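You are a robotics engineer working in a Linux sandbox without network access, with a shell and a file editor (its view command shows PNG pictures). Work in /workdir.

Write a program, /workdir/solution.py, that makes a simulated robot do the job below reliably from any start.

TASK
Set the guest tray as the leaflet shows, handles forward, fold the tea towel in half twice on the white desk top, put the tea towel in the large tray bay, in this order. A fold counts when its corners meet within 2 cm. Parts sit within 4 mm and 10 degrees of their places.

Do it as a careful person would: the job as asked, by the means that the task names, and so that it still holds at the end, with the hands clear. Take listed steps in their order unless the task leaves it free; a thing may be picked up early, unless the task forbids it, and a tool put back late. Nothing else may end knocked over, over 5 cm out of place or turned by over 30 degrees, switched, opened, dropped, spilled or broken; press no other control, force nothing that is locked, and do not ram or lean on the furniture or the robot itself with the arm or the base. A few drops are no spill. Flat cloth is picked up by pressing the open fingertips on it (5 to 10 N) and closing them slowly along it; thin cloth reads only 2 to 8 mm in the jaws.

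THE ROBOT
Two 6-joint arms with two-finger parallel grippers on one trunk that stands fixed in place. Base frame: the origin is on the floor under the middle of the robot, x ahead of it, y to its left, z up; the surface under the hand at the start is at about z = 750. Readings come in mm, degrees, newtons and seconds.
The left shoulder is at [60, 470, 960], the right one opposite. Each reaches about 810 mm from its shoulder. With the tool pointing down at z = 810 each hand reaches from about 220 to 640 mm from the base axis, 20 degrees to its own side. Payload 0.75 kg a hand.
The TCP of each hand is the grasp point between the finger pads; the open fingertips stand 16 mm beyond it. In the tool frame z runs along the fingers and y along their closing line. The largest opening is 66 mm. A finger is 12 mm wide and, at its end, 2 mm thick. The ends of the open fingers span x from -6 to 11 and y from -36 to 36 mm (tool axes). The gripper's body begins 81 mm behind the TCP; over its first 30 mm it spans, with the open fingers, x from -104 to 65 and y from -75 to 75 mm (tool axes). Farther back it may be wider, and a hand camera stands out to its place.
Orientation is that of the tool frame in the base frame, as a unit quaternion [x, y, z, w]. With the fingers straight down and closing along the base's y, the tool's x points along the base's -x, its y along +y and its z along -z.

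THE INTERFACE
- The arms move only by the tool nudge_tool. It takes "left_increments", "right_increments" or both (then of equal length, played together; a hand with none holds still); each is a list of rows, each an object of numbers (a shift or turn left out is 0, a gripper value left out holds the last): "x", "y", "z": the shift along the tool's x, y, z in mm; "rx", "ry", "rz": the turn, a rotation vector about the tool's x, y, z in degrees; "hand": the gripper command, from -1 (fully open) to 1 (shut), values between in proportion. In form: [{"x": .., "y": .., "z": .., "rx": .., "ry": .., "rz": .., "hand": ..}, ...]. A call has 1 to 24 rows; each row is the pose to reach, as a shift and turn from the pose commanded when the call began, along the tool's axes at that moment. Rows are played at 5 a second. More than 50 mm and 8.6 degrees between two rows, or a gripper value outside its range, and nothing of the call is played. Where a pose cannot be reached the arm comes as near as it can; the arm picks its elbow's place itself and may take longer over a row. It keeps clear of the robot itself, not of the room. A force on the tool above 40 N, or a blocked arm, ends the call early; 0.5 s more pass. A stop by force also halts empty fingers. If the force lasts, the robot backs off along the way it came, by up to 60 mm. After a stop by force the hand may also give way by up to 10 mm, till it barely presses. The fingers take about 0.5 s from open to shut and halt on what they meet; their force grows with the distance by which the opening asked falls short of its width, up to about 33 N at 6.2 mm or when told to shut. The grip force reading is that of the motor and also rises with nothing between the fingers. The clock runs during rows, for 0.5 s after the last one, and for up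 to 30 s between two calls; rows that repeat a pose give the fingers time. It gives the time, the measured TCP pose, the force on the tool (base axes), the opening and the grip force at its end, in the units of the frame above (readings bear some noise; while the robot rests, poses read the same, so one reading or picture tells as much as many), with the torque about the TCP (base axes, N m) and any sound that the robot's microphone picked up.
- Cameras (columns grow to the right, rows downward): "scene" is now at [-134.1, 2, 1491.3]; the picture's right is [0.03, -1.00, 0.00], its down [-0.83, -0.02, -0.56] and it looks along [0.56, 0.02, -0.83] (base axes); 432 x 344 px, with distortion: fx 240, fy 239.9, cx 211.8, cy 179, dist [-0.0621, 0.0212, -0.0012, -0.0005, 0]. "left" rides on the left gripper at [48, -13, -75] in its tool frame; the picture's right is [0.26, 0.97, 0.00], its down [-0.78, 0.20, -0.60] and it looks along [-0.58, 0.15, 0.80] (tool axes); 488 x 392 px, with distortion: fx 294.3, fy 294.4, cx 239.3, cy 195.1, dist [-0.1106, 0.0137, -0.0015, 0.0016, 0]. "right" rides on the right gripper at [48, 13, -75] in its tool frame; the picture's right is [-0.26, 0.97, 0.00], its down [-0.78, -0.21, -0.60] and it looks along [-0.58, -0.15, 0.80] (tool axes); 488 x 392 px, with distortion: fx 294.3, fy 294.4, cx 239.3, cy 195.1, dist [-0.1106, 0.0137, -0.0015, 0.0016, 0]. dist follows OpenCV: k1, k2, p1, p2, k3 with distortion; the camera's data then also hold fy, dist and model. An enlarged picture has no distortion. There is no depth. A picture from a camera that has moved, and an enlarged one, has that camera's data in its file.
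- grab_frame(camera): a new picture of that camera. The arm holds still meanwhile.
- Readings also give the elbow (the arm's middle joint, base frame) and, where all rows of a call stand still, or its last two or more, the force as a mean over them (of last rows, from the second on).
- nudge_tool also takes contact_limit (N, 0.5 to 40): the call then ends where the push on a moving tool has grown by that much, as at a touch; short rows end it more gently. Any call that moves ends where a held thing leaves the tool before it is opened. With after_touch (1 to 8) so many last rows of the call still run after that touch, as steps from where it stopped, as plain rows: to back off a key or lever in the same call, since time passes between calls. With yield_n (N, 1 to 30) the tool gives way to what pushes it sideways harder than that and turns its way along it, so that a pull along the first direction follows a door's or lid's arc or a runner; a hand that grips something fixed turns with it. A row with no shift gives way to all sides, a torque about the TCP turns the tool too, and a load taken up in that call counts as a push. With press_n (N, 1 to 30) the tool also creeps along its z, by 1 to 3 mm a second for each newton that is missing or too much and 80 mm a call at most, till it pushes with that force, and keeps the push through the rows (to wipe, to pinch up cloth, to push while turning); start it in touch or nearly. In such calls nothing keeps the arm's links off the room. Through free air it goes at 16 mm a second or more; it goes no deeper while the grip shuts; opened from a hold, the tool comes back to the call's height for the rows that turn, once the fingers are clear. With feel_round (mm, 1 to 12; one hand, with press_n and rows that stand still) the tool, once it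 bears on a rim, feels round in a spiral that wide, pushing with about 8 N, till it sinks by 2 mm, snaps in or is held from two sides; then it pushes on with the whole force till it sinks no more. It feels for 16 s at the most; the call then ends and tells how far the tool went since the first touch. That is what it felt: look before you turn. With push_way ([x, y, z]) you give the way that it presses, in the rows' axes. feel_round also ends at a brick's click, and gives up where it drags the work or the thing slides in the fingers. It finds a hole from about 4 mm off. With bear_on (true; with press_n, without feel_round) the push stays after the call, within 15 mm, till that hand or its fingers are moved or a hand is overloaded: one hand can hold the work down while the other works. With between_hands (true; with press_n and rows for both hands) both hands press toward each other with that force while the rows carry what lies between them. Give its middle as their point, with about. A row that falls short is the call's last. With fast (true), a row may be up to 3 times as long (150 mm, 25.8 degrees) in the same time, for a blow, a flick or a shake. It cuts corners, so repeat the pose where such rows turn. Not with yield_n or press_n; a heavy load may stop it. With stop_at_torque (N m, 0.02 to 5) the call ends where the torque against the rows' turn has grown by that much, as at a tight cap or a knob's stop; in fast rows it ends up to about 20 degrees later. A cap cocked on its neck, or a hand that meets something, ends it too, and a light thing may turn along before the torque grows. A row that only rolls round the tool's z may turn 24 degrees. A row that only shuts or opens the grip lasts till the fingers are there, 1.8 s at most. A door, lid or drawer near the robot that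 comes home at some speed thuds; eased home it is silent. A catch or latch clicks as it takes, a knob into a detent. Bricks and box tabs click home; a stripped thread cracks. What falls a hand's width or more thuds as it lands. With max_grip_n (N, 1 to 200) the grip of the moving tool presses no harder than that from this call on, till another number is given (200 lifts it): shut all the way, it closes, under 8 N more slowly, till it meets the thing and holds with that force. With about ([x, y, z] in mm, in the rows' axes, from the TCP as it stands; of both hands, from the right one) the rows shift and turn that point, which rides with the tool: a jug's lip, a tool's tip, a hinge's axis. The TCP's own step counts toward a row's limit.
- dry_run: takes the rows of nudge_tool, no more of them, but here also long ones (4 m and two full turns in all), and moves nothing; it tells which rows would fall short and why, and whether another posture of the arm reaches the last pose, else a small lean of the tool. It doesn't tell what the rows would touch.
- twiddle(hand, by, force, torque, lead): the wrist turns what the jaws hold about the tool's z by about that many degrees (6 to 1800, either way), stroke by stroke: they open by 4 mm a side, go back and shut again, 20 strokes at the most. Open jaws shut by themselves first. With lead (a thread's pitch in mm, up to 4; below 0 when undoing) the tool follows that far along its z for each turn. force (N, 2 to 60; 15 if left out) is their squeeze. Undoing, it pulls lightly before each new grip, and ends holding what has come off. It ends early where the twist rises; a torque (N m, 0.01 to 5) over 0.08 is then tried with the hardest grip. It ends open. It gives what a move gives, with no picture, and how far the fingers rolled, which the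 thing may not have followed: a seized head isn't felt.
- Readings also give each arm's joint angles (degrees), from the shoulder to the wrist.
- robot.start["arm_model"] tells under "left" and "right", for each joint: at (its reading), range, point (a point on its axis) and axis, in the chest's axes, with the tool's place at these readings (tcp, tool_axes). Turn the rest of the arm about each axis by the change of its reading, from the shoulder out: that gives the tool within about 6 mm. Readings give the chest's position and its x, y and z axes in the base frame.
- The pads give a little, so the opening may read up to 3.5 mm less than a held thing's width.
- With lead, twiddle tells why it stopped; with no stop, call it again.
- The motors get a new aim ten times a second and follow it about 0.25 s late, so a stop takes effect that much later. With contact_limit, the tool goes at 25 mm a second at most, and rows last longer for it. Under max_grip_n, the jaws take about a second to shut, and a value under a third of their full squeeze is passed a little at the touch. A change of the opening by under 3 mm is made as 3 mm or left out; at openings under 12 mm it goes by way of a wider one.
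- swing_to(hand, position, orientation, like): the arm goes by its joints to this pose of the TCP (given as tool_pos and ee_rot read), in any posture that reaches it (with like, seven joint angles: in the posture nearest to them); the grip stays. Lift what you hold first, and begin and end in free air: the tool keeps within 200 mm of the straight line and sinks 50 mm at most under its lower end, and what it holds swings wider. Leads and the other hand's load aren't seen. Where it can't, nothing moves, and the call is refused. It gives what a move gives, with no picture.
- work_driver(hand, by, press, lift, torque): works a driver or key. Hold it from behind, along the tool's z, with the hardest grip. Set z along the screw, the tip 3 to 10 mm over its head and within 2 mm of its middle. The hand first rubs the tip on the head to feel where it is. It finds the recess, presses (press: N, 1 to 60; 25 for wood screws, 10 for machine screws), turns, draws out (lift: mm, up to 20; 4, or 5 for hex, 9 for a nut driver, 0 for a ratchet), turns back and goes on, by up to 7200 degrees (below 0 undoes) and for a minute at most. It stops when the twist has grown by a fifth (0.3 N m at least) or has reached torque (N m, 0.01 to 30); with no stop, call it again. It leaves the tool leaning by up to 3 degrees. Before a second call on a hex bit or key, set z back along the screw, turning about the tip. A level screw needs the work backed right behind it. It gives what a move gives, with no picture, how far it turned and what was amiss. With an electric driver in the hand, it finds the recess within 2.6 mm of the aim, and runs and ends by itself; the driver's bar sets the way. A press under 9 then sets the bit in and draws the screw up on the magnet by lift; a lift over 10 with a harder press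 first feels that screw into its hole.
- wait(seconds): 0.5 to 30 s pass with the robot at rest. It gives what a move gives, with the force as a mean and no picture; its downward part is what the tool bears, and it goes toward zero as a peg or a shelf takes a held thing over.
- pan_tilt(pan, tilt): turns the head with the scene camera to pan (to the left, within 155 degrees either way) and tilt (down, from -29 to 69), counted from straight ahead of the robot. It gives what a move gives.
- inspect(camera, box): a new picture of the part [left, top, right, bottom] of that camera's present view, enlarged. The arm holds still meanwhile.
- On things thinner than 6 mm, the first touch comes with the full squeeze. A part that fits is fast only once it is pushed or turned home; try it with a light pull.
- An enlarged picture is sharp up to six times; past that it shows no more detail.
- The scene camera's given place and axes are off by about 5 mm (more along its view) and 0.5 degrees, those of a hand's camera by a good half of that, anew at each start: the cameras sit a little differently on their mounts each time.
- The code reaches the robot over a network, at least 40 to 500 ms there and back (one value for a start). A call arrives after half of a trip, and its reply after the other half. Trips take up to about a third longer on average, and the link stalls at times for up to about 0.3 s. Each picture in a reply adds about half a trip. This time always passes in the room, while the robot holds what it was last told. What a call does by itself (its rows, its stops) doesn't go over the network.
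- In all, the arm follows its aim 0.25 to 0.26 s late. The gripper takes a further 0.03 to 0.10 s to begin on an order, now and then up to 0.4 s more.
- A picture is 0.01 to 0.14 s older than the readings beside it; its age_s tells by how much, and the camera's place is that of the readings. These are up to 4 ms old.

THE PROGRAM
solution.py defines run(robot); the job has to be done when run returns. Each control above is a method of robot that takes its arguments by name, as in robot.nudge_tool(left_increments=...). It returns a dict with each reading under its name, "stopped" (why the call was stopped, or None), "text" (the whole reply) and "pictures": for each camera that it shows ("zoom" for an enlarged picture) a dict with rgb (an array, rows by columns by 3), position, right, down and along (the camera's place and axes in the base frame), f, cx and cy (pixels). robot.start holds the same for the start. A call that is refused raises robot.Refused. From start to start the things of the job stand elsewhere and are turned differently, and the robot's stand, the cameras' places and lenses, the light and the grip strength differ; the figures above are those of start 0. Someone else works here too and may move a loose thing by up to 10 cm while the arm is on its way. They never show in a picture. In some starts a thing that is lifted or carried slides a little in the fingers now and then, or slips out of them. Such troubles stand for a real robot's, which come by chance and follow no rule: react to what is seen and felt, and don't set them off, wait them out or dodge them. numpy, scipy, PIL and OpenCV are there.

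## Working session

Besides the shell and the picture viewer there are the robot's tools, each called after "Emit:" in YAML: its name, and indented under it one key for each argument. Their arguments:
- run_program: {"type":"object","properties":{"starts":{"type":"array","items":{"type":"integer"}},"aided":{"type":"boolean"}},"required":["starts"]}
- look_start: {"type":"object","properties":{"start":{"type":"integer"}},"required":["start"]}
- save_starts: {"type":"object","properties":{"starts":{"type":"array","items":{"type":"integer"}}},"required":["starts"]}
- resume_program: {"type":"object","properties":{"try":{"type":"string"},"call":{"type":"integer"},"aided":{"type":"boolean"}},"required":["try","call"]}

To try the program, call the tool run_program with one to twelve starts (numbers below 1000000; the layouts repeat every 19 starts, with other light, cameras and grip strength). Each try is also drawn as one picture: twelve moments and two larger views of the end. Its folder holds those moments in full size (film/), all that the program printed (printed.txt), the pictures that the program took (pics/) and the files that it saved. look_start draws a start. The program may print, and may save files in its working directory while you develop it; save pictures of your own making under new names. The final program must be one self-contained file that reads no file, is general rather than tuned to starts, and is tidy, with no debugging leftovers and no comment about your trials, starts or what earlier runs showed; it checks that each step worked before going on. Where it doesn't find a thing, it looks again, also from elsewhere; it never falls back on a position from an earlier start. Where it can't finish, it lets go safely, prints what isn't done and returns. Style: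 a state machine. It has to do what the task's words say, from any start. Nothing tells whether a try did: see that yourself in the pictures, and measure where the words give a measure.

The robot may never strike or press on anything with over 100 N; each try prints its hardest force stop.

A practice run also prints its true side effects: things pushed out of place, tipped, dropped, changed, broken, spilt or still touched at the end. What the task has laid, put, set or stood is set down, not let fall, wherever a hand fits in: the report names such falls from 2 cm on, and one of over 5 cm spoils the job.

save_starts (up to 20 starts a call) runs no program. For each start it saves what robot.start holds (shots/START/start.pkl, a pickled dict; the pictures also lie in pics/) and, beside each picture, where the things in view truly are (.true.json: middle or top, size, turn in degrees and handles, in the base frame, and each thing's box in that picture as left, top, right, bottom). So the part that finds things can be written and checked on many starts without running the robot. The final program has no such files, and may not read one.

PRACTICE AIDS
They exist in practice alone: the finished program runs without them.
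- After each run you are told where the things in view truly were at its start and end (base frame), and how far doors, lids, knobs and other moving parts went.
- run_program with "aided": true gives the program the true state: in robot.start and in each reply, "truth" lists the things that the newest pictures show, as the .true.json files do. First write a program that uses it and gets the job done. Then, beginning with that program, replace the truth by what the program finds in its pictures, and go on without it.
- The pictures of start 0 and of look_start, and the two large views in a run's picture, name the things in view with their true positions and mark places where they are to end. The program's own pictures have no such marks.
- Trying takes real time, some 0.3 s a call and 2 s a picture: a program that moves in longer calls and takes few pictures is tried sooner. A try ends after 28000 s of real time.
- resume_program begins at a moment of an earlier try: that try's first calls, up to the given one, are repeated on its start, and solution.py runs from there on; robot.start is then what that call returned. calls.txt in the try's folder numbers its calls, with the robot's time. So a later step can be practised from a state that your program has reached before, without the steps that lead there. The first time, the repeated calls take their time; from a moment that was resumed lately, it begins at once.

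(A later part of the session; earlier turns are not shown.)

```bash
cd /workdir && cat src/b_vision.py
```

```text
# ---------------------------------------------------------------- pictures

class Picture:
    """An image with its lens; `camera` is the best known pose of the camera that took it."""

    def __init__(self, name, data, arm=None):
        self.name = name
        self.rgb = cv2.GaussianBlur(data["rgb"].astype(np.float32), (0, 0), 0.7)
        self.light = cv2.GaussianBlur(self.rgb.mean(2), (0, 0), 4) + 15
        self.clear = np.ones(self.light.shape, np.float32)
        u, _, v = np.linalg.svd(np.array([data["right"], data["down"], data["along"]], float).T)
        self.given = self.camera = pose(data["position"], u @ v)
        self.focal = np.array([data["f"], data.get("fy", data["f"])])
        self.centre = np.array([data["cx"], data["cy"]])
        self.distortion = np.array(data.get("dist", np.zeros(5)), float)
        if arm:
            self.q, self.opening = arm.q, arm.opening
            self.given = inverse(chain(name, arm.q)[0]) @ self.given

    def project(self, points):
        """Pixels of points that are given in the camera's frame."""
        depth = np.maximum(points[..., 2], 1.0)
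        x, y = points[..., 0] / depth, points[..., 1] / depth
        r = np.minimum(x * x + y * y, 2.5)
        k1, k2, p1, p2, k3 = self.distortion
        gain = 1 + r * (k1 + r * (k2 + r * k3))
        bent = x * gain + 2 * p1 * x * y + p2 * (r + 2 * x * x), y * gain + p1 * (r + 2 * y * y) + 2 * p2 * x * y
        return np.stack(bent, -1) * self.focal + self.centre

    def pixels(self, points):
        return self.project(apply(inverse(self.camera), points))

    def shows(self, pixels):
        return sample(self.clear, pixels) > 0.99

    def plan(self, z, low, high, step):
        """The picture laid on the level z: grid points, their colours, and which of them it shows."""
        x, y = np.meshgrid(*(np.arange(a, b, step) for a, b in zip(low[:2], high[:2])), indexing="ij")
        points = np.stack([x, y, np.full_like(x, z, float)], -1)
        pixels = self.pixels(points)
        return points, sample(self.rgb, pixels), self.shows(pixels)


def sample(image, pixels):
    flat = pixels.reshape(-1, 2).astype(np.float32)
    padded = np.vstack([flat, np.zeros((1024 - len(flat) % 1024, 2), np.float32)]).reshape(-1, 1024, 2)
    values = cv2.remap(image, padded, None, cv2.INTER_LINEAR, borderMode=cv2.BORDER_CONSTANT)
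    return values.reshape(-1, *image.shape[2:])[:len(flat)].reshape(pixels.shape[:-1] + image.shape[2:])


def tint(rgb, colour):
    """How strongly pixels have one of the four colours: about 0 for none, 1 for fully."""
    r, g, b = np.moveaxis(rgb, -1, 0)
    excess = {"red": r - np.maximum(g, b) - abs(g - b), "yellow": np.minimum(r, g) - b - abs(r - g),
              "green": g - np.maximum(r, b), "blue": b - np.maximum(r, g)}[colour]
    return np.clip(excess / (r + g + b + 20) / 0.16 - 0.25, 0, 1)


# ------------------------------------------------------------------ things

COLOURS = ("red", "yellow", "green", "blue")
HUES = {"red": (1, -.5, -.5), "yellow": (.5, .5, -1), "green": (-.6, 1, -.4), "blue": (-.7, -.3, 1),
        "grey": (1 / 3, 1 / 3, 1 / 3), "band": (-.7, .4, -.4), "ridge": (0, 0, 0)}
SIZES = {"ring": (8.4, 31.1, 31.1), "holder": (40.0, 24.0, 29.7), "cup": (60.0, 21.4, 29.0)}  # height, radii
# Circles that show as edges: radius, height, how the wall must face the camera, contrast, its sign.
CIRCLES = {
    "ring": [(31.1, 8.4, (-1, -.03), "own", -1), (31.1, 0, (.05, 1), "own", -1),
             (26.6, 0, (-1, -.05), "own", 1), (26.6, 6.6, (.05, .7), "own", 1)],
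    "holder": [(29.7, 40, (-2, -.02), "own", -1), (29.7, 40, (.15, 2), "grey", -1),
               (26.4, 40, (-2, 2), "grey", 1), (24.0, 0, (.1, 2), "own", -1)],
    "cup": [(28.8, 60, (-2, 2), "ridge", 1),
            (24.8, 26.6, (.2, 2), "band", 1), (23.8, 19.2, (.2, 2), "band", -1)],
}
HANDLE = np.array([(34, 35.5), (38, 35.5), (42, 35), (46, 32.5), (47.7, 28), (47.2, 23), (45, 19), (41, 17)])
# A finger's corners in the tool frame, y counted from its inner face; and pairs of them that bound it in view.
FINGER = np.array([(7.18, 0, 16), (-1.77, -.06, 15.86), (-14.23, 3.32, -20), (7.88, 2.46, 16.19),
                   (14.44, 14.99, -15), (-28, 7, -60), (22, 33, -60), (22, 0, -60)], float)
FINGER_EDGES = ((0, 1), (1, 2), (3, 4))


class Thing:
    """A ring, holder or cup; `slots` are its foot's place and its tilt in the filter."""

    def __init__(self, kind, colour, slots):
        self.kind, self.colour, self.slots = kind, colour, slots
        self.height, self.foot_radius, self.top_radius = SIZES[kind]
        self.found = False
        self.handle_votes = np.zeros(180)

    def __str__(self):
        return f"{self.colour} {self.kind}"

    def handle(self):
        """Bearing of the handle, by the votes of the pictures so far."""
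        votes = np.convolve(np.tile(self.handle_votes, 3), np.ones(3), "same")[180:360]
        near = np.argmax(votes) + np.arange(-6, 7)
        weights = np.maximum(votes[near % 180] - votes.max() / 3, 0) + 1e-9
        return wrap(2 * near @ weights / weights.sum())


class Edges:
    """Points on a body's visible edges: where they should show, and where they are found."""

    def __init__(self, picture, body, view, points, along, outward, contrasts, signs):
        pixels = picture.project(apply(view, points))
        tangents = unit(picture.project(apply(view, points + .1 * along)) - pixels)
        normals = tangents[:, ::-1] * [1, -1]
        normals *= np.sign(((picture.project(apply(view, points + .1 * outward)) - pixels) * normals).sum(1))[:, None]
        keep = apply(view, points)[:, 2] > 20
        keep &= (pixels > 4).all(1) & (pixels < np.array(picture.light.shape[::-1]) - 5).all(1)
        if body:
            keep &= picture.shows(pixels)
        self.picture, self.body = picture, body
        self.points, self.pixels, self.normals = points[keep], pixels[keep], normals[keep]
        self.ridge = (np.array(contrasts) == "ridge")[keep]
        self.hues = (np.array([HUES[name] for name in contrasts]).reshape(-1, 3) * np.c_[signs])[keep]
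        self.gap = np.where(self.ridge, max(1.6, picture.focal[0] / np.linalg.norm(view[:3, 3])), 1.0)[:, None]

    def response(self, pixels):
        """How well the picture has these edges at the given pixels (..., n, 2)."""
        outside, middle, inside = (sample(self.picture.rgb, pixels + k * self.gap * self.normals) for k in (1, 0, -1))
        ridge = (2 * middle - outside - inside).mean(-1)
        strength = np.where(self.ridge, ridge, ((outside - inside) * self.hues).sum(-1))
        return strength / np.maximum(sample(self.picture.light, pixels), 15) * (outside.any(-1) & inside.any(-1))

    def scores(self, shifts):
        return np.tanh(self.response(self.pixels + shifts[:, None]) / .25).sum(1)

    def search(self, reach):
        """Find each edge within `reach` pixels across it."""
        offsets = np.arange(-reach, reach + .01, .5)
        found = self.response(self.pixels + offsets[:, None, None] * self.normals)
        peak = (found[1:-1] >= found[:-2]) & (found[1:-1] >= found[2:])
        best = np.argmax(found[1:-1] * peak * np.exp(-.5 * (offsets[1:-1, None] / reach) ** 2), 0)
        each = np.arange(len(best))
        before, top, after = (found[best + k, each] for k in range(3))
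        self.offsets = offsets[best + 1] + np.clip(.25 * (before - after) / np.minimum(before - 2 * top + after, -1e-6), -1, 1)
        self.found = self.pixels + self.offsets[:, None] * self.normals
        self.weights = np.where(peak[best, each] & (top > .04), np.minimum(top / .15, 1), 0)

    def support(self):
        return np.mean((self.weights > 0) & (abs(self.offsets) < 1.2))


def square_of_shifts(reach, step):
    line = np.arange(-reach, reach + .1, step)
    return np.stack(np.meshgrid(line, line), -1).reshape(-1, 2)


# ------------------------------------------------------------------- world

ARM_SPREAD = [3] * 6 + [.1] * 4 + [6] * 3 + [.7] * 3
MOUNT_SPREAD = [2.5, 2.5, 5, .3, .3, .3]
SCENE_SPREAD = [5, 5, 10, .5, .5, .5]
JITTER_SPREAD = [.3, .3, .3, .08, .08, .08]


class World:
    """One Kalman filter over the errors of arms and cameras and the places of all things."""

    def __init__(self):
        self.spread = np.zeros(0)
        self.jitter = self.claim(JITTER_SPREAD)
        self.mount = {"scene": self.claim(SCENE_SPREAD), **{side: self.claim(MOUNT_SPREAD) for side in SIDES}}
        self.arm = {side: self.claim(ARM_SPREAD) for side in SIDES}
        self.rings, self.holders, self.cups = (
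            [Thing(kind, colour if kind != "cup" else "white", self.claim([30] * 5)) for colour in COLOURS]
            for kind in ("ring", "holder", "cup"))
        self.things = self.rings + self.holders + self.cups
        self.x, self.covariance = np.zeros(len(self.spread)), np.diag(self.spread ** 2)

    def claim(self, spread):
        self.spread = np.r_[self.spread, spread]
        return np.arange(len(self.spread) - len(spread), len(self.spread))

    def reset(self, slots, value, spread):
        self.x[slots] = value
        self.covariance[slots] = self.covariance[:, slots] = 0
        self.covariance[slots, slots] = np.square(spread)

    def put(self, thing, foot, across, height, tilt=0.0, lean=(0, 0)):
        """Start a thing afresh at `foot`, doubting its place, height and tilt by so much."""
        self.reset(thing.slots, np.r_[foot, lean], [across, across, height, tilt + .02, tilt + .02])
        thing.found = True

    def expect(self, thing, stand, across, height, tilt):
        """Start a thing afresh where it should now be, its handle along the x of `stand`."""
        lean = turn_vector(spun(stand, -bearing(stand[:3, 0])))[:2]
        self.put(thing, stand[:3, 3], across, height, tilt, lean)
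        thing.handle_votes[:] = np.arange(180) == round(bearing(stand[:3, 0]) / 2) % 180

    def loosen(self, thing, across, height, tilt):
        self.covariance[thing.slots, thing.slots] += np.square([across, across, height, tilt, tilt])

    def stand(self, thing):
        """Pose of a thing's foot, with x toward its handle."""
        return spun(self.pose(thing), thing.handle())

    def pose(self, thing, x=None):
        return small_pose(np.r_[(self.x if x is None else x)[thing.slots], 0])

    def foot(self, thing):
        return self.x[thing.slots[:3]].copy()

    def top(self, thing):
        return apply(self.pose(thing), thing.height * UP)

    def frames(self, picture, x):
        """Poses of the tool that bears the camera (if any) and of the camera."""
        mounted = picture.given @ small_pose(x[self.mount[picture.name]])
        if picture.name == "scene":
            return None, mounted @ small_pose(x[self.jitter] / 8)
        tool = true_pose(picture.name, picture.q, x[self.arm[picture.name]]) @ small_pose(x[self.jitter])
        return tool, tool @ mounted

    def aim(self, picture):
        """Give a picture the present estimate of its camera, and blank out the fingers in it."""
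        tool, picture.camera = self.frames(picture, self.x)
        if tool is not None:
            mask = np.zeros(picture.light.shape, np.uint8)
            for side in (1, -1):
                corners = (FINGER + [0, picture.opening / 2, 0]) * [1, side, 1]
                outline = np.vstack([corners + (corners[0] - corners) * t for t in (0, .3, .6)])
                cv2.fillConvexPoly(mask, cv2.convexHull(picture.pixels(apply(tool, outline)).astype(np.int32)), 1)
            picture.clear = 1 - cv2.dilate(mask, np.ones((11, 11), np.uint8)).astype(np.float32)

    def overlaps(self, points, eye, thing, behind=False):
        """Which points the thing hides from the eye (with `behind`, also those that it backs)."""
        levels = np.linspace(0, 1, 7)
        centres = apply(self.pose(thing), np.outer(levels * thing.height, UP))
        share = (centres[:, 2] - points[..., 2:]) / (eye[2] - points[..., 2:])
        crossing = points[..., None, :2] + share[..., None] * (eye - points)[..., None, :2]
        radii = thing.foot_radius + (thing.top_radius - thing.foot_radius) * levels + 1.5
        return ((np.linalg.norm(crossing - centres[:, :2], axis=-1) < radii) & (behind | (share > 0))).any(-1)

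    def hidden(self, points, eye, but):
        hidden = np.zeros(points.shape[:-1], bool)
        for other in self.holders + self.cups:
            if other.found and other is not but:
                hidden |= self.overlaps(points, eye, other)
        return hidden

    def edges(self, picture, thing, x, frames, count=48):
        """The edges of a thing (of the fingers, for None) as they should show with the estimate x."""
        tool, camera = frames
        parts = []
        if thing is None:
            view = inverse(camera) @ tool
            for side in (1, -1):
                corners = (FINGER + [0, picture.opening / 2, 0]) * [1, side, 1]
                for a, b in FINGER_EDGES:
                    parts += [(point, corners[b] - corners[a], point - corners[:5].mean(0), "grey", 1)
                              for point in np.linspace(corners[a], corners[b], 8)[1:-1]]
        else:
            body = self.pose(thing, x)
            view, outward = inverse(camera) @ body, heading((np.arange(count) + .5) * 360 / count)
            walls = outward - UP * (thing.top_radius - thing.foot_radius) / thing.height * .8
            for radius, height, (least, most), contrast, sign in CIRCLES[thing.kind]:
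                points = radius * outward + height * UP
                facing = (unit(inverse(view)[:3, 3] - points) * walls).sum(1)
                seen = (least < facing) & (facing < most) & ~self.hidden(apply(body, points), camera[:3, 3], thing)
                parts += [(point, (-out[1], out[0], 0), out, thing.colour if contrast == "own" else contrast, sign)
                          for point, out in zip(points[seen], outward[seen])]
        vectors = (np.array([part[k] for part in parts], float).reshape(-1, 3) for k in range(3))
        return Edges(picture, thing, view, *vectors, [part[3] for part in parts], [part[4] for part in parts])

    def misfit(self, picture, edges, x):
        tool, camera = self.frames(picture, x)
        view = inverse(camera)
        points = np.vstack([apply(view @ (self.pose(e.body, x) if e.body else tool), e.points) for e in edges])
        return ((picture.project(points) - np.vstack([e.found for e in edges]))
                * np.vstack([e.normals for e in edges])).sum(1)

    def fit(self, picture, bodies, x, reaches):
        """Fit the estimate to the edges in a picture; gives it, its information, and the last edges."""
        prior = information = np.linalg.inv(self.covariance)
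        for reach in reaches:
            frames = self.frames(picture, x)
            edges = [e for e in (self.edges(picture, body, x, frames) for body in bodies) if len(e.points) >= 12]
            if not edges:
                break
            for e in edges:
                e.search(reach)
            slots = np.concatenate([self.jitter, self.mount[picture.name], self.arm.get(picture.name, []),
                                    *(e.body.slots for e in edges if e.body)]).astype(int)
            misfit = self.misfit(picture, edges, x)
            slopes = np.zeros((len(misfit), len(x)))
            for slot in slots:
                slopes[:, slot] = (self.misfit(picture, edges, x + .01 * (np.arange(len(x)) == slot)) - misfit) / .01
            trust, step = np.concatenate([e.weights for e in edges]) ** 2, np.zeros(len(x))
            for _ in range(4):
                weights = trust / (1 + ((misfit + slopes @ step) / (reach / 4)) ** 2)
                information = prior + slopes.T @ (slopes * weights[:, None])
                step = np.linalg.solve(information, prior @ (self.x - x) - slopes.T @ (weights * misfit))
            x = x + step
        return x, information, edges

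    def swivel(self, picture, things, reach):
        """A first estimate for a picture whose camera may look `reach` pixels aside."""
        shifts, best = square_of_shifts(reach, 2), (-1, self.x)
        tool, camera = self.frames(picture, self.x)
        for roll in (-5, 0, 5) if reach > 20 else (0,):
            rolled = camera @ pose(rotation=turn([0, 0, roll]))
            scores = sum(self.edges(picture, thing, self.x, (tool, rolled), 20).scores(shifts) for thing in things)
            if scores.max() > best[0]:
                across, down = np.degrees(shifts[np.argmax(scores)] / picture.focal / 1.1)
                change = rolled @ pose(rotation=turn([down, -across, 0])) @ inverse(camera)
                local, x = inverse(tool) @ change @ tool, self.x.copy()
                x[self.jitter] = np.r_[local[:3, 3], turn_vector(local)]
                best = scores.max(), x
        return best[1]

    def seat_camera(self, picture):
        """Find roughly how a hand's camera sits on its mount, from the fingers in its picture."""
        tool, camera = frames = self.frames(picture, self.x)
        edges = self.edges(picture, None, self.x, frames)
        shifts = np.mgrid[-9:9:.8, -9:9:.8, -16:16:1.2].reshape(3, -1).T
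        pixels = picture.project(apply(inverse(camera) @ tool, edges.points) - shifts[:, None])
        self.x[self.mount[picture.name][:3]] += shifts[np.argmax(np.tanh(edges.response(pixels) / .25).sum(1))]

    def slide(self, picture, thing, reach):
        """Shift a thing on its level to where the picture shows it best; gives that fit, 0 to 1."""
        edges = self.edges(picture, thing, self.x, self.frames(picture, self.x), 32)
        if len(edges.points) < 10:
            return 0.0
        top = self.top(thing)
        slopes = picture.pixels(top + np.eye(3)[:2]) - picture.pixels(top)
        shifts = square_of_shifts(reach, max(reach / 24, 1 / abs(slopes).max()))
        best = shifts[np.argmax(edges.scores(shifts @ slopes))]
        self.x[thing.slots[:2]] += best
        fits = np.tanh(edges.response(edges.pixels + best @ slopes) / .25)
        return min(fits[kind].mean() for kind in (edges.ridge, ~edges.ridge) if kind.any())

    def track(self, picture, thing, reach):
        """Bring the estimate of a thing that may have shifted by `reach` mm near to what a picture shows."""
        self.slide(picture, thing, reach)
        self.x[thing.slots] = self.fit(picture, [thing], self.x, (12, 8, 5))[0][thing.slots]

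    def learn(self, picture, things=None, doubt=0):
        """Update the filter with a picture; gives the things that it confirms, and those that it misses."""
        things = [thing for thing in things or self.things if thing.found]
        self.reset(self.jitter, 0, JITTER_SPREAD)
        self.aim(picture)
        fingers = [] if picture.name == "scene" else [None]
        x = self.swivel(picture, things, doubt) if doubt else self.x
        x, _, edges = self.fit(picture, things + fingers, x, (9, 6, 4, 3, 2) if doubt else (6, 4, 2))
        missed = [e.body for e in edges if e.body and e.support() < 0.5]
        seen = [e.body for e in edges if e.body and e.body not in missed]
        if seen:
            self.x, information, _ = self.fit(picture, seen + fingers, x, (2,))
            self.covariance = np.linalg.inv(information)
            self.aim(picture)
        for thing in seen:
            if thing.kind == "holder":
                self.vote_on_handle(picture, thing)
        return seen, missed

    def vote_on_handle(self, picture, holder):
        loops = heading(np.arange(0, 360, 2))[:, None] * HANDLE[:, :1] + UP * HANDLE[:, 1:]
        points, eye = apply(self.pose(holder), loops), picture.camera[:3, 3]
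        pixels = picture.pixels(points)
        telling = picture.shows(pixels) & ~self.hidden(points, eye, holder)
        for same_colour in (holder, self.rings[self.holders.index(holder)]):
            telling &= ~self.overlaps(points, eye, same_colour, True)
        votes = ((tint(sample(picture.rgb, pixels), holder.colour) - .25) * telling).sum(1)
        if telling[(np.argmax(votes) + np.arange(-6, 7)) % 180].any(1).all():
            holder.handle_votes += votes

    def candidates(self, picture, thing, low, high, level, count):
        """Likely feet of things like this one within a box, by matching their top from above."""
        points, rgb, shown = picture.plan(level + thing.height, low, high, 1.5)
        radius = np.linalg.norm(square_of_shifts(39, 1.5), axis=1).reshape(53, 53)

        def band(inner, outer):
            inside = (inner <= radius) & (radius < outer)
            return inside / inside.sum()

        if thing.kind == "cup":
            feature = np.log(rgb.min(-1) + 20)
            feature = np.clip(feature - cv2.GaussianBlur(feature, (0, 0), 1.5), -.02, .06) * shown
            kernel = band(27.6, 29.6) - band(24, 26.5)
        elif thing.kind == "holder":
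            feature, kernel = tint(rgb, thing.colour), band(0, 29) - band(31, 37)
        else:
            feature, kernel = tint(rgb, thing.colour), band(26.5, 31) - band(0, 22)
        match = cv2.filter2D(feature, -1, kernel, borderType=cv2.BORDER_CONSTANT)
        peaks = (match >= cv2.dilate(match, np.ones((15, 15), np.uint8))) & (match > 0) & shown
        return (points[peaks] - thing.height * UP)[np.argsort(-match[peaks])[:count]]

    def spot(self, picture, thing, low, high, level, height_doubt):
        """Look for a thing within a box of a picture; says whether it is there."""
        self.aim(picture)
        others = [self.foot(other) for other in self.things
                  if other.found and other is not thing and (other.kind == "ring") == (thing.kind == "ring")]
        feet = [foot for foot in self.candidates(picture, thing, low, high, level, 10 if thing.kind == "cup" else 3)
                if all(np.linalg.norm((foot - other)[:2]) > 45 for other in others)]
        for leans in (np.zeros((1, 3)), 10 * heading(np.arange(0, 360, 45)))[:1 if thing.kind == "ring" else 2]:
            rated = [(0.0, None)]
            for foot, lean in ((foot, lean) for foot in feet for lean in leans):
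                self.put(thing, foot + thing.height * (UP - turn(lean)[:, 2]), 8, height_doubt, 0, lean[:2])
                rated.append((self.slide(picture, thing, 6 + np.linalg.norm(lean)), self.x[thing.slots]))
            score, place = max(rated, key=lambda pair: pair[0])
            if score > 0.3:
                self.put(thing, place[:3], 20, height_doubt, 4 * leans.any(), place[3:])
                thing.handle_votes[:] = 0
                return True
        thing.found = False
        return False
```

```bash
cd /workdir && cat src/c_cell.py; ls runs | tail -15; cat replay.py; cat mk.sh ed.py
```

```text
# --------------------------------------------------------------- work cell

TRAY_FLOOR, TRAY_RIM = DESK + 5, DESK + 20
PLATE_EDGE, PLATE_TOP = 190.0, 835.0
RINGS_TO_BAY = 171.0
SEARCH_LOW, SEARCH_HIGH = np.array([180.0, -620.0]), np.array([800.0, 660.0])
SHEET_HALF_WIDTH, SHEET_LENGTH, SHEET_SLOPE = 210.0, 300.0, np.array([0.49, 0.0, 0.872])


def box_corners(low, high, top=DESK + 70):
    return np.array([(x, y, z) for x in (low[0], high[0]) for y in (low[1], high[1]) for z in (DESK, top)])


def gripper_points(opening=66.0):
    """Points on the outside of the fingers and of the gripper's body, in the tool frame."""
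    points = []
    for back in (0, 8, 16, 26, 36, 50, 65, 80, 97):
        points += [(x, side * (opening / 2 + y), 16 - back) for side in (1, -1) for y in (0, 2.5 + .41 * back)
                   for x in np.linspace(max(-3 - .35 * back, -28), min(8.5 + .22 * back, 24), 3)]
    for x, y, z in (((-30, 30), 75, (-81, -115)), ((-104, -50), 27, (-84, -140)), ((36, 66), 30, (-66, -100)),
                    ((-40, 50), 38, (-115, -200))):
        points += [(a, b, c) for a in np.linspace(*x, 4) for b in np.linspace(-y, y, 2 + y // 10) for c in z]
    return np.array(points, float)


GRIPPER = gripper_points()


class Cell:
    """The two arms, the cameras, and what is known of the desk."""

    def __init__(self, robot):
        self.robot, self.world = robot, World()
        self.arms = {side: Arm(robot, side, lambda side=side: self.world.x[self.world.arm[side]]) for side in SIDES}
        self.overview = Picture("scene", robot.start["pictures"]["scene"])
        self.leaflet = None

    def photo(self, arm):
        picture = Picture(arm.side, self.robot.grab_frame(camera=arm.side)["pictures"][arm.side], arm)
        self.world.aim(picture)
        return picture

    def zoom(self, points):
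        """An enlarged scene picture that takes in these points."""
        self.world.aim(self.overview)
        pixels = np.clip(self.overview.pixels(points), 0, np.array(self.overview.light.shape[::-1]) - 1)
        box = [int(value) for value in np.r_[pixels.min(0), np.ceil(pixels.max(0))]]
        picture = Picture("scene", self.robot.inspect(camera="scene", box=box)["pictures"]["zoom"])
        self.world.aim(picture)
        return picture

    def park(self, arm):
        """Take an arm up and aside, out of the scene camera's view."""
        outward = np.sign(SHOULDER[arm.side][1])
        aside = tool_pose(np.array([300, 540 * outward, DESK + 260]), 10 * outward, 0)
        if np.linalg.norm((arm.tool() - aside)[:3, 3]) > 30:
            self.travel(arm, aside)

    def make_way(self, arm=None):
        """Park every arm but this one."""
        for other in self.arms.values():
            if other is not arm:
                self.park(other)

    def clearance(self, points, but=(), floor=TRAY_RIM):
        """Least gap between the points (..., n, 3) and the floor, the robot's plate, the leaflet and the things."""
        world = self.world
        gaps = [points[..., 2] - floor, np.maximum(points[..., 0] - PLATE_EDGE, points[..., 2] - PLATE_TOP)]
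        for thing in world.holders + world.cups:
            if thing.found and thing not in but:
                offset = points - world.top(thing)
                gaps.append(np.maximum(np.linalg.norm(offset[..., :2], axis=-1) - thing.top_radius, offset[..., 2]))
                if thing.kind == "holder":
                    gaps.append(self.handle_gap(points, thing))
        if self.leaflet is not None:
            x, y, z = np.moveaxis(apply(inverse(self.leaflet), points), -1, 0)
            ahead = z * SHEET_SLOPE[0] - x * SHEET_SLOPE[2]
            gaps.append(np.max([ahead, abs(y) - SHEET_HALF_WIDTH, z - SHEET_LENGTH * SHEET_SLOPE[2]], 0) - 5)
        return np.min(gaps, 0).min(-1)

    def handle_gap(self, points, holder):
        offset = points - self.world.top(holder) - 41 * heading(holder.handle())
        return np.maximum(np.linalg.norm(offset[..., :2], axis=-1) - 9, offset[..., 2])

    def travel(self, arm, goal, body=GRIPPER, but=()):
        """Move through free air to a pose, by the first of some routes that is clear."""
        start, end = arm.q, arm.solve(goal)
        if end is None:
            raise Trouble(f"a pose is beyond the reach of the {arm.side} arm")

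        def gap(q):
            return self.clearance(apply(arm.tool(q), body), but)

        def lifted(q, height, back):
            tool = raised(arm.tool(q), height)
            tool[:2, 3] -= back * heading(q[0])[:2]
            return arm.solve(tool) if arm.margin(tool) > -8 else q

        wanted, rated = min(12, gap(start) - 2, gap(end) - 2), []
        for height, back in ((0, 0), (25, 0), (0, 50), (50, 0), (50, 60), (50, 130), (100, 30), (100, 130)):
            route = [start, lifted(start, height, back), lifted(end, height, back), end] if height + back else [start, end]
            least = min(gap(q) for a, b in zip(route, route[1:])
                        for q in np.linspace(a, b, 3 + int(abs(b - a).max() / 3)))
            rated.append((least, route))
            if least >= wanted:
                break
        arm.swing(max(rated, key=lambda pair: pair[0])[1])

    def find_rings(self):
        """Find the tray by its four rings."""
        world, low, high = self.world, np.array([330.0, -260.0]), np.array([660.0, 320.0])
        for _ in range(2):
            picture = self.zoom(box_corners(low, high, DESK + 20))
            feet = [world.foot(ring) for ring in world.rings if world.spot(picture, ring, low, high, TRAY_FLOOR, .1)]
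            if len(feet) < 2:
                low, high = SEARCH_LOW, SEARCH_HIGH
                continue
            low, high = np.min(feet, 0)[:2] - 110, np.max(feet, 0)[:2] + 110
        if len(world.learn(picture, world.rings)[0]) < 4:
            raise Trouble("the tray's rings were not found")

    def tray(self):
        """Pose of the tray: at the middle of the row of rings, x pointing away from the large bay."""
        feet = np.array([self.world.foot(ring) for ring in self.world.rings])
        row = np.linalg.svd(feet - feet.mean(0))[2][0]
        return pose(feet.mean(0), turn([0, 0, bearing(row * np.sign(row[1])) - 90]))

    def find_leaflet(self):
        """Find the leaning sheet behind the tray by its outline: it is warmer in tone than the room."""
        middle = self.tray()[:3, 3] * [1, 1, 0] + [90, -70, DESK]
        picture = self.zoom(np.vstack([box_corners(middle - [60, 300, 0], middle + [0, 300, 0]), middle + [200, 0, 280]]))
        warmth = (picture.rgb[..., 0] - picture.rgb[..., 2]) / picture.light

        def outline(grow):
            corners = [side * (SHEET_HALF_WIDTH + grow) * heading(90) + up * SHEET_SLOPE for side, up in
                       ((1, -grow), (-1, -grow), (-1, SHEET_LENGTH + grow), (1, SHEET_LENGTH + grow))]
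            return np.linspace(corners, np.roll(corners, 1, 0), 14)[1:-1].reshape(-1, 3)

        places, rated = middle + np.mgrid[-60:61:3, -120:121:3, 0:1].reshape(3, -1).T, []
        for yaw in range(-9, 10, 2):
            inside, outside = (sample(warmth, picture.pixels(places[:, None] + outline(grow) @ turn([0, 0, yaw]).T))
                               for grow in (-4, 4))
            scores = np.tanh((inside - outside) / .06).mean(1)
            rated.append((scores.max(), pose(places[np.argmax(scores)], turn([0, 0, yaw]))))
        score, self.leaflet = max(rated, key=lambda pair: pair[0])
        if score < 0.25:
            raise Trouble("the leaflet was not found")

    def find_things(self, things):
        """Find holders and cups afresh, first beside the tray and then anywhere on the desk."""
        world, beside = self.world, self.tray()[1, 3] - 130
        for thing in things:
            thing.found = False
        for low, high in (((180, -600), (790, beside)), ((180, -640), (520, beside + 40)), ((450, -640), (800, beside + 40)),
                          ((180, beside - 40), (640, beside + 320)), ((180, beside + 240), (800, 660))):
            lost = [thing for thing in things if not thing.found]
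            if not lost:
                break
            picture = self.zoom(box_corners(low, high))
            spotted = [thing for thing in lost if world.spot(picture, thing, low, high, DESK + 3, 3)]
            for thing in world.learn(picture, spotted + world.rings)[1]:
                thing.found = thing.kind == "ring"

    def check_things(self):
        """Look over the desk from above, and find anew whatever is not where it was."""
        world, loose = self.world, self.world.holders + self.world.cups
        self.make_way()
        for near_tray in (True, False):
            group = [thing for thing in loose if thing.found and (world.foot(thing)[1] > self.tray()[1, 3] - 150) == near_tray]
            group += world.rings * near_tray
            if group:
                feet = np.array([world.foot(thing) for thing in group])
                for thing in world.learn(self.zoom(box_corners(feet.min(0) - 60, feet.max(0) + 60)), group)[1]:
                    thing.found = thing.kind == "ring"
        self.find_things([thing for thing in loose if not thing.found])

    def calibrate(self, arm):
        """Show the rings to a hand's camera from several sides, to learn the errors of its arm."""
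        world, tray, side = self.world, self.tray(), np.sign(SHOULDER[arm.side][1])
        views = [(25, 0, 18, (-50, 0, 185)), (45, -85, 8, (-70, 0, 130)), (50, -40, 30, (-20, 0, 125)),
                 (70, 25, 0, (-60, 0, 150)), (30, -15, 5, (-200, 0, 190))]
        if arm.side == "left":
            views += [(60, -55, 25, (-190, 0, 300)), (60, -100, 25, (-170, 0, 290))]
        confirmed = 0
        for along, yaw, lean, at in views:
            goal = tool_pose(apply(tray, (0, along * side, 0)), yaw * side, lean, at)
            for _ in range(20):
                if arm.margin(goal) < 12 or self.clearance(apply(goal, GRIPPER)) < 25:
                    goal[:3, 3] += 6 * unit(SHOULDER[arm.side] - goal[:3, 3])
            self.travel(arm, goal)
            picture = self.photo(arm)
            if not confirmed:
                world.seat_camera(picture)
            seen, _ = world.learn(picture, None if confirmed else world.rings, doubt=(64, 24, 12)[min(confirmed, 2)])
            confirmed += len(seen) >= 2
        if confirmed < 3:
            raise Trouble(f"the {arm.side} hand's camera did not find the rings")
025_start1
025_start3
025_start4
026_start0
026_start1
026_start11
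026_start12
026_start14
026_start16
026_start3
026_start4
026_start6
026_start7
026_start8
026_start9
import pickle,os,sys,numpy as np,cv2
class Stop(BaseException): pass
class Refused(Exception): pass
def replay(d,upto,src=None):
    """Runs the run's own program on its logged replies; gives its globals and the Cell."""
    d=os.path.abspath(d); LOG=pickle.load(open(d+'/log.pkl','rb')); code=open(src or d+'/solution.py').read(); here=os.getcwd()
    t='/tmp/rp/'+os.path.basename(d); os.makedirs(t,exist_ok=True); os.chdir(t); G={}; exec(compile(code,'sol','exec'),G)
    class R:
        start=LOG[0][2]; i=0
        def __getattr__(s,n):
            def f(**k):
                if s.i>=upto or s.i+1>=len(LOG) or LOG[s.i+1][0]!=n: raise Stop
                s.i+=1; return LOG[s.i][2]
            return f
    R.Refused=Refused; cells=[]; init=G['Cell'].__init__
    def hook(s,*a): init(s,*a); cells.append(s)
    G['Cell'].__init__=hook; r=R()
    try: G['main'](G['Rec'](r))
    except Stop: pass
    os.chdir(here); G['FULL']=LOG; G['AT']=r.i; return G,cells[0]
cd /workdir; cat src/[a-z]_*.py dev1.py "$@" > solution.py; python3 names.py; date
def sub(f,a,b):
    f='/workdir/'+f; s=open(f).read(); assert s.count(a)==1,(f,a,s.count(a)); open(f,'w').write(s.replace(a,b))
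def between(f,a,b,new):
    f='/workdir/'+f; s=open(f).read(); assert s.count(a)==1,(f,a,s.count(a)); i=s.index(a); j=s.index(b,i) if b else len(s); open(f,'w').write(s[:i]+new+s[j:])
A,B,C,D,E,F,G='src/a_base.py src/b_vision.py src/c_cell.py src/d_parts.py src/e_sight.py src/f_cloth.py src/g_job.py'.split()
```

```bash
cd /workdir && grep -v learn runs/026_start1/dbg.txt | sed -n '/white cup/,$p' | cut -c1-200 | head -70
```

```text
 plan white cup [ 461.6 -178.7  754.4] 0 cost 5.1 right lean 10 turn 80 to [361.6  22.3 755. ] -26
  look white cup est-true [ 1.5 -5.6 -1.4] handle 74 tilt true 0 est [-0. -0.] z 756.0 votes 0.0
 plan white cup [ 461.5 -178.6  754.6] 0 cost 5.1 right lean 10 turn 80 to [361.6  22.4 755. ] -26
    jaws 205 66 65.5
  look white cup est-true [ 1.  -6.3 -0.5] handle 74 tilt true 0 est [-0.8  0.2] z 756.0 votes 0.0
    settle 209 [ 0.1 -0.1  0.3] F [-1.7 -1.2 -0.5]
    settle 210 [-0.6 -0.3  2.1] F [-0.2 -1.  -1.4]
    jaws 211 0 52.6
  in hand rim [ 1.6 -1.4  2.3] axis [ -8.1   0.5 -56.7] h [-10.2 -56.4   0.9] est-true [ 2.2 -4.4 -1.2] handle 74 tilt true 1 est [0.6 0.3] z 788.0 votes 1.0
  in hand rim [ 1.  -0.5  2.4] axis [ -8.8   1.6 -56.6] h [-10.5 -56.3   0. ] est-true [ 1.2 -4.9 -0.9] handle 74 tilt true 1 est [-1.2 -0.8] z 785.0 votes 1.0
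    settle 216 [-0.   0.7 -1.2] F [-2.  -3.5 -1.1]
    settle 217 [-0.7 -1.4  1. ] F [0.7 1.8 0.2]
    jaws 218 66 65.9
    settle 219 [-0.5 -1.  -0.5] F [3.7 5.3 0. ]
  look white cup est-true [ 0.5 -6.2 -0.3] handle 74 tilt true 0 est [-0.9  0. ] z 755.0 votes 1.0
 plan white cup [361.5  22.8 754.7] -26 cost 1.4 left lean 0 turn -170 to [527.5 142.7 758. ] -70
  look white cup est-true [ 0.9 -5.4 -1.1] handle 74 tilt true 0 est [-0.3 -0.2] z 755.0 votes 1.0
 plan white cup [361.9  23.6 753.9] -26 cost 1.4 left lean 0 turn 100 to [527.5 142.7 758. ] 20
    jaws 227 66 65.9
  look white cup est-true [ 0.7 -5.6 -0.2] handle 74 tilt true 0 est [-1.   0.4] z 755.0 votes 1.0
    settle 233 [ 0.7 -0.2 -0.1] F [ 0.8 -0.1  0. ]
    settle 235 [ 0.3  0.3 -1.3] F [-2.9  3.3 -1.1]
    jaws 236 0 50.8
  in hand rim [-1.6  2.6 12.8] axis [ 10.5  10.3 -55.4] h [ 10.8 -55.7  -8.3] est-true [11.8  6.3 -6.5] handle 74 tilt true 0 est [  7.4 -12.3] z 785.0 votes 1.0
  in hand rim [-0.8  2.  11.1] axis [  9.9  10.8 -55.4] h [ 11.  -55.5  -8.9] est-true [-0.1  2.8  2.4] handle 75 tilt true 14 est [-0.1 -0.6] z 807.0 votes 1.0
    settle 242 [0.7 0.3 0.4] F [ 0.   0.4 -1.1]
    settle 244 [-1.1 -0.2  1. ] F [ 0.1  0.2 -0.5]
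    jaws 245 66 65.9
    settle 246 [-0.1 -0.  -2.9] F [-1.8  1.1  0. ]
TROUBLE 248 the white cup is not where it was
 plan red holder [486.  135.9 753.4] 62 cost 1.7 left lean 0 turn -130 to [525.4 142.1 755. ] -176
TROUBLE 260 the red holder is not where it was
 plan red holder [486.7 135.8 753.6] 63 cost 1.6 left lean 0 turn -130 to [525.4 142.1 755. ] -176
TROUBLE 272 the red holder is not where it was
TROUBLE 281 lost
 plan red holder [486.9 134.  753.3] 63 cost 1.5 left lean 0 turn -130 to [525.4 142.1 755. ] -176
TROUBLE 291 the red holder is not where it was
END red holder est-true [-38.1 -11.2  -1.7] handle -133 tilt true 0 est [-1.2 10.9] z 755.0 votes 0.6
END yellow holder est-true [ 1.5 -4.2 -0.2] handle 1 tilt true 0 est [ 0.  -0.1] z 755.0 votes 65.3
END green holder est-true [ 1.6 -4.5 -0.2] handle 1 tilt true 0 est [ 0.  -0.1] z 755.0 votes 53.5
END blue holder est-true [ 1.8 -4.6 -0.2] handle 1 tilt true 0 est [ 0.1 -0.1] z 755.0 votes 51.9
END white cup est-true [ 42.3 459.  -13.1] handle 67 tilt true 42 est [ 7.1 -7.1] z 767.0 votes 1.0
END white cup est-true [ 1.2 -6.6 -2.1] handle 172 tilt true 0 est [-0. -0.] z 756.0 votes 0.0
END white cup est-true [ 1.3 -7.2 -2.1] handle -132 tilt true 0 est [-0. -0.] z 750.0 votes 0.0
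END white cup est-true [ 1.9 -6.4 -1.6] handle 62 tilt true 0 est [-0. -0.] z 756.0 votes 0.0
```

```bash
cd /workdir && for s in 0 11 3 4 6 7 8 9 14 16 12; do echo "== $s"; grep -v learn runs/026_start$s/dbg.txt | sed -n '/plan white cup/,$p' | grep -E "in hand|TROUBLE|jaws [0-9]+ 0|plan" | uniq | cut -c1-170 | awk 'NR<=11' | sed 's/ handle [-0-9]*//; s/ h \[[^]]*\]//; s/votes.*//'; done
```

```text
== 0
 plan white cup [ 551.6 -249.7  755.6] 0 cost 4.6 right lean 0 turn 170 to [342.5   1.4 755. ] 30
 plan white cup [ 551.7 -249.7  755.6] 0 cost 4.6 right lean 0 turn 170 to [342.5   1.4 755. ] 30
    jaws 204 0 50.0
  in hand rim [-3.7 -3.2 12.9] axis [ 11.7 -12.  -54.8] est-true [-21.4  -5.8  -6. ] tilt true 1 est [-10.2  14.6] z 787.0 
  in hand rim [-3.3 -3.3 12.9] axis [ 11.2 -12.1 -54.9] est-true [-9.8 -1.7 -0.4] tilt true 18 est [ 0.5 -0.8] z 785.0 
 plan white cup [354.8  13.1 754.8] 30 cost 1.1 left lean 0 turn 130 to [513.8 137.6 758. ] -20
 plan white cup [354.8  13.5 754.7] 30 cost 1.1 left lean 0 turn 130 to [513.8 137.6 758. ] -20
    jaws 227 0 49.0
  in hand rim [-3.   2.5 13.4] axis [ 10.5  12.7 -54.9] est-true [-13.6  14.5  -4.6] tilt true 2 est [15.3  6.6] z 782.0 
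  in hand rim [-2.3  2.7 12.2] axis [ 10.   13.8 -54.7] est-true [-3.2  8.9  0.6] tilt true 16 est [ 0. -1.] z 809.0 
TROUBLE 241 the white cup is not where it was
== 11
 plan white cup [ 442.9 -295.7  754.7] 0 cost 4.6 right lean 0 turn -40 to [346.2  13.  755. ] -48
 plan white cup [ 442.8 -295.7  754.6] 0 cost 4.6 right lean 0 turn -40 to [346.2  12.9 755. ] -118
    jaws 211 0 47.6
  in hand rim [ 0.1 -3.4 11.1] axis [ 12.1 -12.3 -54.6] est-true [ 15.5 -14.8  -6.4] tilt true 0 est [  0.3 -17.2] z 786.0 
  in hand rim [ 0.7 -3.  10.2] axis [ 10.3 -12.2 -55. ] est-true [ -3.2 -12.7  -0.7] tilt true 17 est [ 0.7 -1.7] z 786.0 
 plan white cup [352.6  23.2 754.3] -118 cost 1.1 left lean 0 turn -80 to [513.9 130.6 758. ] -170
 plan white cup [353.1  24.  753.8] -118 cost 1.1 left lean 0 turn -80 to [513.9 130.6 758. ] -170
    jaws 234 0 51.8
  in hand rim [-3.5  2.2 16.4] axis [ 12.6   9.6 -55.1] est-true [-13.5   3.8  -8.7] tilt true 1 est [13.7  9.4] z 785.0 
  in hand rim [-1.7  1.9 12.2] axis [ 12.   10.9 -54.9] est-true [ 2.3 -2.1 -0.2] tilt true 16 est [ 0.  -1.3] z 813.0 
TROUBLE 247 the white cup is not where it was
== 3
 plan white cup [ 545.3 -301.5  754.7] 0 cost 4.9 right lean 0 turn -0 to [350.8   6.8 755. ] -149
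 plan white cup [ 545.3 -301.4  754.8] 0 cost 4.9 right lean 0 turn -0 to [350.8   6.8 755. ] -149
    jaws 215 0 51.6
  in hand rim [-2.8 -2.   9.8] axis [ 10.5  -7.6 -55.8] est-true [19.4  4.2 -6.1] tilt true 0 est [  6.7 -10.2] z 786.0 
  in hand rim [-2.8 -3.1 11.2] axis [ 11.4  -8.8 -55.4] est-true [-2.1 -4.6 -2.2] tilt true 13 est [-1.5  0.1] z 786.0 
 plan white cup [358.7  19.2 753.7] -148 cost 1.4 left lean 0 turn -50 to [519.8 122.6 758. ] -140
 plan white cup [358.7  19.7 753.4] -148 cost 1.4 left lean 0 turn -50 to [519.8 122.6 758. ] -140
    jaws 239 0 51.3
  in hand rim [-2.1  3.2 11.2] axis [ 12.    8.2 -55.4] est-true [-9.4 10.6 -6.5] tilt true 0 est [11.4  9.8] z 786.0 
  in hand rim [-2.   3.5 11.2] axis [ 12.2   8.  -55.4] est-true [-2.3  2.4 -1.8] tilt true 15 est [-0.   0.1] z 811.0 
 plan white cup [507.5 141.7 760.2] -140 cost 2.5 left lean 10 turn 30 to [519.9 122.5 758. ] -70
== 4
 plan white cup [ 491.9 -296.   754.6] 0 cost 4.9 right lean 0 turn -0 to [355.5 -16.7 755. ] -163
 plan white cup [ 491.9 -295.9  754.6] 0 cost 4.9 right lean 0 turn -0 to [355.5 -16.8 755. ] -163
    jaws 206 0 51.4
  in hand rim [-0.1 -2.3  8.9] axis [ 11.1 -11.3 -55. ] est-true [18.9  5.  -3.8] tilt true 1 est [ 10.  -10.8] z 785.0 
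  in hand rim [ 0.  -3.9  9.6] axis [ 13.5 -12.3 -54.3] est-true [-3.4 -5.5  1.3] tilt true 15 est [-1.6  2. ] z 783.0 
 plan white cup [366.   -5.4 754.6] -162 cost 1.6 left lean 10 turn 110 to [533.3 115.5 758. ] -150
 plan white cup [366.4  -5.7 754.6] -162 cost 1.6 left lean 10 turn 110 to [533.3 115.5 758. ] -150
    jaws 233 0 51.4
  in hand rim [1.3 3.4 3.6] axis [ -8.2   1.5 -56.7] est-true [ 5.  -1.5 -1.2] tilt true 1 est [-3.   0.8] z 786.0 
  in hand rim [1.1 2.5 3.9] axis [ -8.8   0.5 -56.6] est-true [4.2 2.7 1.2] tilt true 3 est [1.5 0.2] z 804.0 
 plan blue holder [523.  -92.1 755.1] -156 cost 2.0 right lean 10 turn -130 to [523.  -92.5 755. ] 177
== 6
 plan white cup [ 385.9 -344.4  755. ] 0 cost 4.8 right lean 0 turn -30 to [312.8  -2.  755. ] -130
 plan white cup [ 385.9 -344.4  755. ] 0 cost 4.8 right lean 0 turn -30 to [312.9  -2.1 755. ] -130
    jaws 176 0 52.8
  in hand rim [-1.2 -2.5 12.3] axis [ 12.8 -10.5 -54.9] est-true [18.8 -7.3 -5.9] tilt true 1 est [  1.6 -16.1] z 785.0 
  in hand rim [-0.5 -2.4 11.9] axis [ 12.3 -10.8 -54.9] est-true [-2.  -6.8 -0.6] tilt true 15 est [-0.2 -0.7] z 786.0 
 plan white cup [323.7   8.2 754.2] -130 cost 1.5 left lean 10 turn 70 to [485.   69.5 758. ] -110
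 plan white cup [324.7   7.3 754.8] -130 cost 1.5 left lean 10 turn 70 to [485.   69.5 758. ] -110
    jaws 203 0 52.0
  in hand rim [-2.2  2.3 11.6] axis [ -1.3   5.3 -57. ] est-true [  6.3 -15.9  -5.3] tilt true 1 est [-10.5   1.1] z 784.0 
  in hand rim [-2.1  2.  13.2] axis [ -1.3   5.1 -57.1] est-true [11.  -8.5 -2. ] tilt true 9 est [-0.6 -0.7] z 819.0 
TROUBLE 217 the white cup is not where it was
== 7
 plan white cup [ 548.4 -171.9  755.3] 0 cost 4.8 right lean 0 turn -100 to [344.4   6.2 755. ] -53
 plan white cup [ 548.3 -171.9  755.3] 0 cost 4.8 right lean 0 turn -100 to [344.4   6.2 755. ] -53
    jaws 240 0 49.0
  in hand rim [-1.8 -3.5  7.1] axis [  8.8  -9.  -55.9] est-true [  4.7 -14.6  -5.3] tilt true 1 est [-10.7  -6.3] z 786.0 
  in hand rim [-2.1 -2.9  7.5] axis [  8.7 -10.6 -55.6] est-true [-4.3 -5.3 -0.8] tilt true 11 est [-1.5 -0.6] z 785.0 
 plan white cup [354.2  15.2 754.3] -52 cost 1.2 left lean 0 turn -150 to [523.5 146.3 758. ] -30
 plan white cup [354.3  15.4 754.3] -52 cost 1.2 left lean 0 turn -150 to [523.5 146.3 758. ] -30
    jaws 266 0 50.2
  in hand rim [-2.2  4.   9.2] axis [  3.4  -6.3 -56.8] est-true [-6.7 -7.9 -0.4] tilt true 0 est [-4.8  5.9] z 784.0 
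  in hand rim [-5.8  4.2 19.8] axis [ 15.6   8.5 -54.5] est-true [-16.6   9.8  -5.2] tilt true 8 est [14.6 12.5] z 807.0 
TROUBLE 280 the white cup is not where it was
== 8
 plan white cup [ 327.5 -354.8  754.8] 0 cost 4.6 right lean 0 turn 70 to [315.1  13.1 755. ] 132
 plan white cup [ 327.5 -354.6  754.9] 0 cost 4.6 right lean 0 turn 70 to [315.1  13.1 755. ] 132
    jaws 186 0 49.8
  in hand rim [-0.9 -2.1 10.8] axis [ 14.   -4.2 -55.4] est-true [ 3.3 11.1 -6. ] tilt true 0 est [13.6  0.3] z 785.0 
  in hand rim [-1.  -2.8 10.4] axis [ 13.7  -5.6 -55.4] est-true [-1.5 -6.5 -2.1] tilt true 14 est [-1. -1.] z 788.0 
 plan white cup [326.7  22.6 754.9] 132 cost 1.2 left lean 0 turn 30 to [483.3  88.6 758. ] 80
 plan white cup [327.3  22.5 754.8] 132 cost 1.2 left lean 0 turn 30 to [483.3  88.6 758. ] 80
    jaws 211 0 49.8
  in hand rim [-4.9  2.9 16.5] axis [ 13.5   2.9 -55.6] est-true [-15.6   4.5 -10.1] tilt true 1 est [ 7.3 12.9] z 784.0 
  in hand rim [-5.1  3.6 18.9] axis [ 19.5   3.  -53.8] est-true [-2.1 11.  -7.9] tilt true 15 est [5.8 1.8] z 815.0 
TROUBLE 224 the white cup is not where it was
== 9
 plan white cup [ 490.4 -352.8  755.1] 0 cost 4.6 right lean 0 turn -100 to [312.5  10.3 755. ] -67
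 plan white cup [ 490.2 -352.7  755.1] 0 cost 4.6 right lean 0 turn -100 to [312.5  10.3 755. ] -67
    jaws 178 0 50.5
  in hand rim [-2.3 -3.2 15.1] axis [ 12.   -7.7 -55.5] est-true [  2.4 -19.4  -8.4] tilt true 0 est [-13.5  -5.1] z 784.0 
  in hand rim [-2.3 -3.8 16.2] axis [ 13.8 -11.2 -54.5] est-true [-9.8 -6.4 -3.4] tilt true 14 est [-4.   1.4] z 788.0 
 plan white cup [324.6  18.7 754.6] -68 cost 1.3 left lean 0 turn -130 to [480.8  78.  758. ] -120
 plan white cup [324.7  19.7 753.8] -68 cost 1.3 left lean 0 turn -130 to [480.8  78.  758. ] -120
    jaws 204 0 52.4
  in hand rim [-1.4  3.4 10.9] axis [  9.4   4.3 -56.4] est-true [-13.9   5.5  -7.1] tilt true 0 est [7.3 8.4] z 786.0 
  in hand rim [-0.5  3.8 11.7] axis [ 12.5   5.6 -55.6] est-true [-4.1  8.6 -2.4] tilt true 11 est [ 3.6 -0.1] z 810.0 
TROUBLE 219 the white cup is not where it was
== 14
 plan white cup [ 453.8 -284.1  754.6] 0 cost 4.5 right lean 0 turn 150 to [348.5  22.1 755. ] 64
 plan white cup [ 453.8 -284.   754.7] 0 cost 4.5 right lean 0 turn 150 to [348.6  22.1 755. ] 64
    jaws 213 0 49.5
  in hand rim [-2.  -1.8 10.1] axis [ 11.   -6.3 -55.9] est-true [-16.4  -2.   -6.7] tilt true 0 est [-0.3 13.6] z 785.0 
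  in hand rim [-2.4 -2.4 10.4] axis [ 11.7  -7.  -55.7] est-true [-7.9 -8.5 -1.8] tilt true 13 est [-0.8  0.4] z 788.0 
 plan white cup [356.7  32.1 754.4] 64 cost 1.0 left lean 0 turn 100 to [511.3 149.8 758. ] 10
 plan white cup [357.   32.3 754.2] 64 cost 1.0 left lean 0 turn 100 to [511.3 149.8 758. ] 10
    jaws 237 0 49.9
  in hand rim [-2.   1.7 12.5] axis [ 12.8   3.5 -55.7] est-true [-17.    3.2  -7.3] tilt true 1 est [ 6.1 11.3] z 784.0 
  in hand rim [-2.1  2.9 13.4] axis [ 17.3   3.8 -54.5] est-true [-7.2  9.  -4.9] tilt true 13 est [4.8 1.8] z 809.0 
TROUBLE 251 the white cup is not where it was
== 16
 plan white cup [ 449.2 -286.8  754.8] 0 cost 4.5 right lean 0 turn -0 to [336.3   1.8 755. ] -160
 plan white cup [ 450.3 -289.7  754.4] 0 cost 4.5 right lean 0 turn -10 to [336.3   1.7 755. ] -150
    jaws 241 0 49.0
  in hand rim [-0.3 -6.6 11.8] axis [ 13.5 -15.1 -53.6] est-true [14.2  4.6 -5. ] tilt true 0 est [ 12.  -14.9] z 786.0 
  in hand rim [-0.5 -6.9 10.9] axis [ 12.  -16.  -53.7] est-true [-10.   -1.7   2.4] tilt true 19 est [ 0.1 -1.9] z 785.0 
 plan white cup [346.   15.3 752.5] -150 cost 1.1 left lean 0 turn 180 to [506.2 143.8 758. ] -70
 plan white cup [348.   14.3 753.9] -150 cost 1.1 left lean 0 turn 180 to [506.2 143.8 758. ] -70
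    jaws 265 0 50.2
  in hand rim [-2.4  3.3 13. ] axis [ 14.2  10.  -54.6] est-true [15.9  3.3 -7.5] tilt true 0 est [ -2.6 -17.7] z 784.0 
  in hand rim [-1.5  2.9 11.2] axis [ 14.5  10.7 -54.4] est-true [-3.3  9.6  1.3] tilt true 17 est [ 0.8 -0.7] z 808.0 
TROUBLE 279 the white cup is not where it was
== 12
 plan white cup [ 499.  -274.6  755. ] 0 cost 4.8 right lean 0 turn 10 to [347.5  -2.2 755. ] -170
 plan white cup [ 498.9 -274.6  755. ] 0 cost 4.8 right lean 0 turn 10 to [347.5  -2.3 755. ] -170
    jaws 208 0 48.1
  in hand rim [3.6 3.6 4.5] axis [  4.7  -2.5 -57.1] est-true [ 3.7 11.5  1.9] tilt true 1 est [ 2.5 -4.1] z 784.0 
  in hand rim [2.7 3.2 7. ] axis [  8.9  -2.8 -56.5] est-true [-4.9 -1.1 -0.5] tilt true 3 est [-1.7  4. ] z 782.0 
 plan white cup [352.9   3.5 754.5] -170 cost 1.4 left lean 0 turn -30 to [518.8 131.4 758. ] 150
 plan white cup [352.8   4.  754.5] -170 cost 1.4 left lean 0 turn -30 to [518.8 131.4 758. ] 150
    jaws 232 0 49.6
  in hand rim [0.1 2.9 2.9] axis [  2.2  -4.3 -57.1] est-true [-6.4 -1.4  1.4] tilt true 0 est [-4.4  3.7] z 787.0 
  in hand rim [-0.1 -2.4  8.8] axis [  9.4  -5.2 -56.3] est-true [-5.8 14.   0.2] tilt true 6 est [5.7 4.5] z 801.0 
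TROUBLE 248 the white cup is not where it was
```

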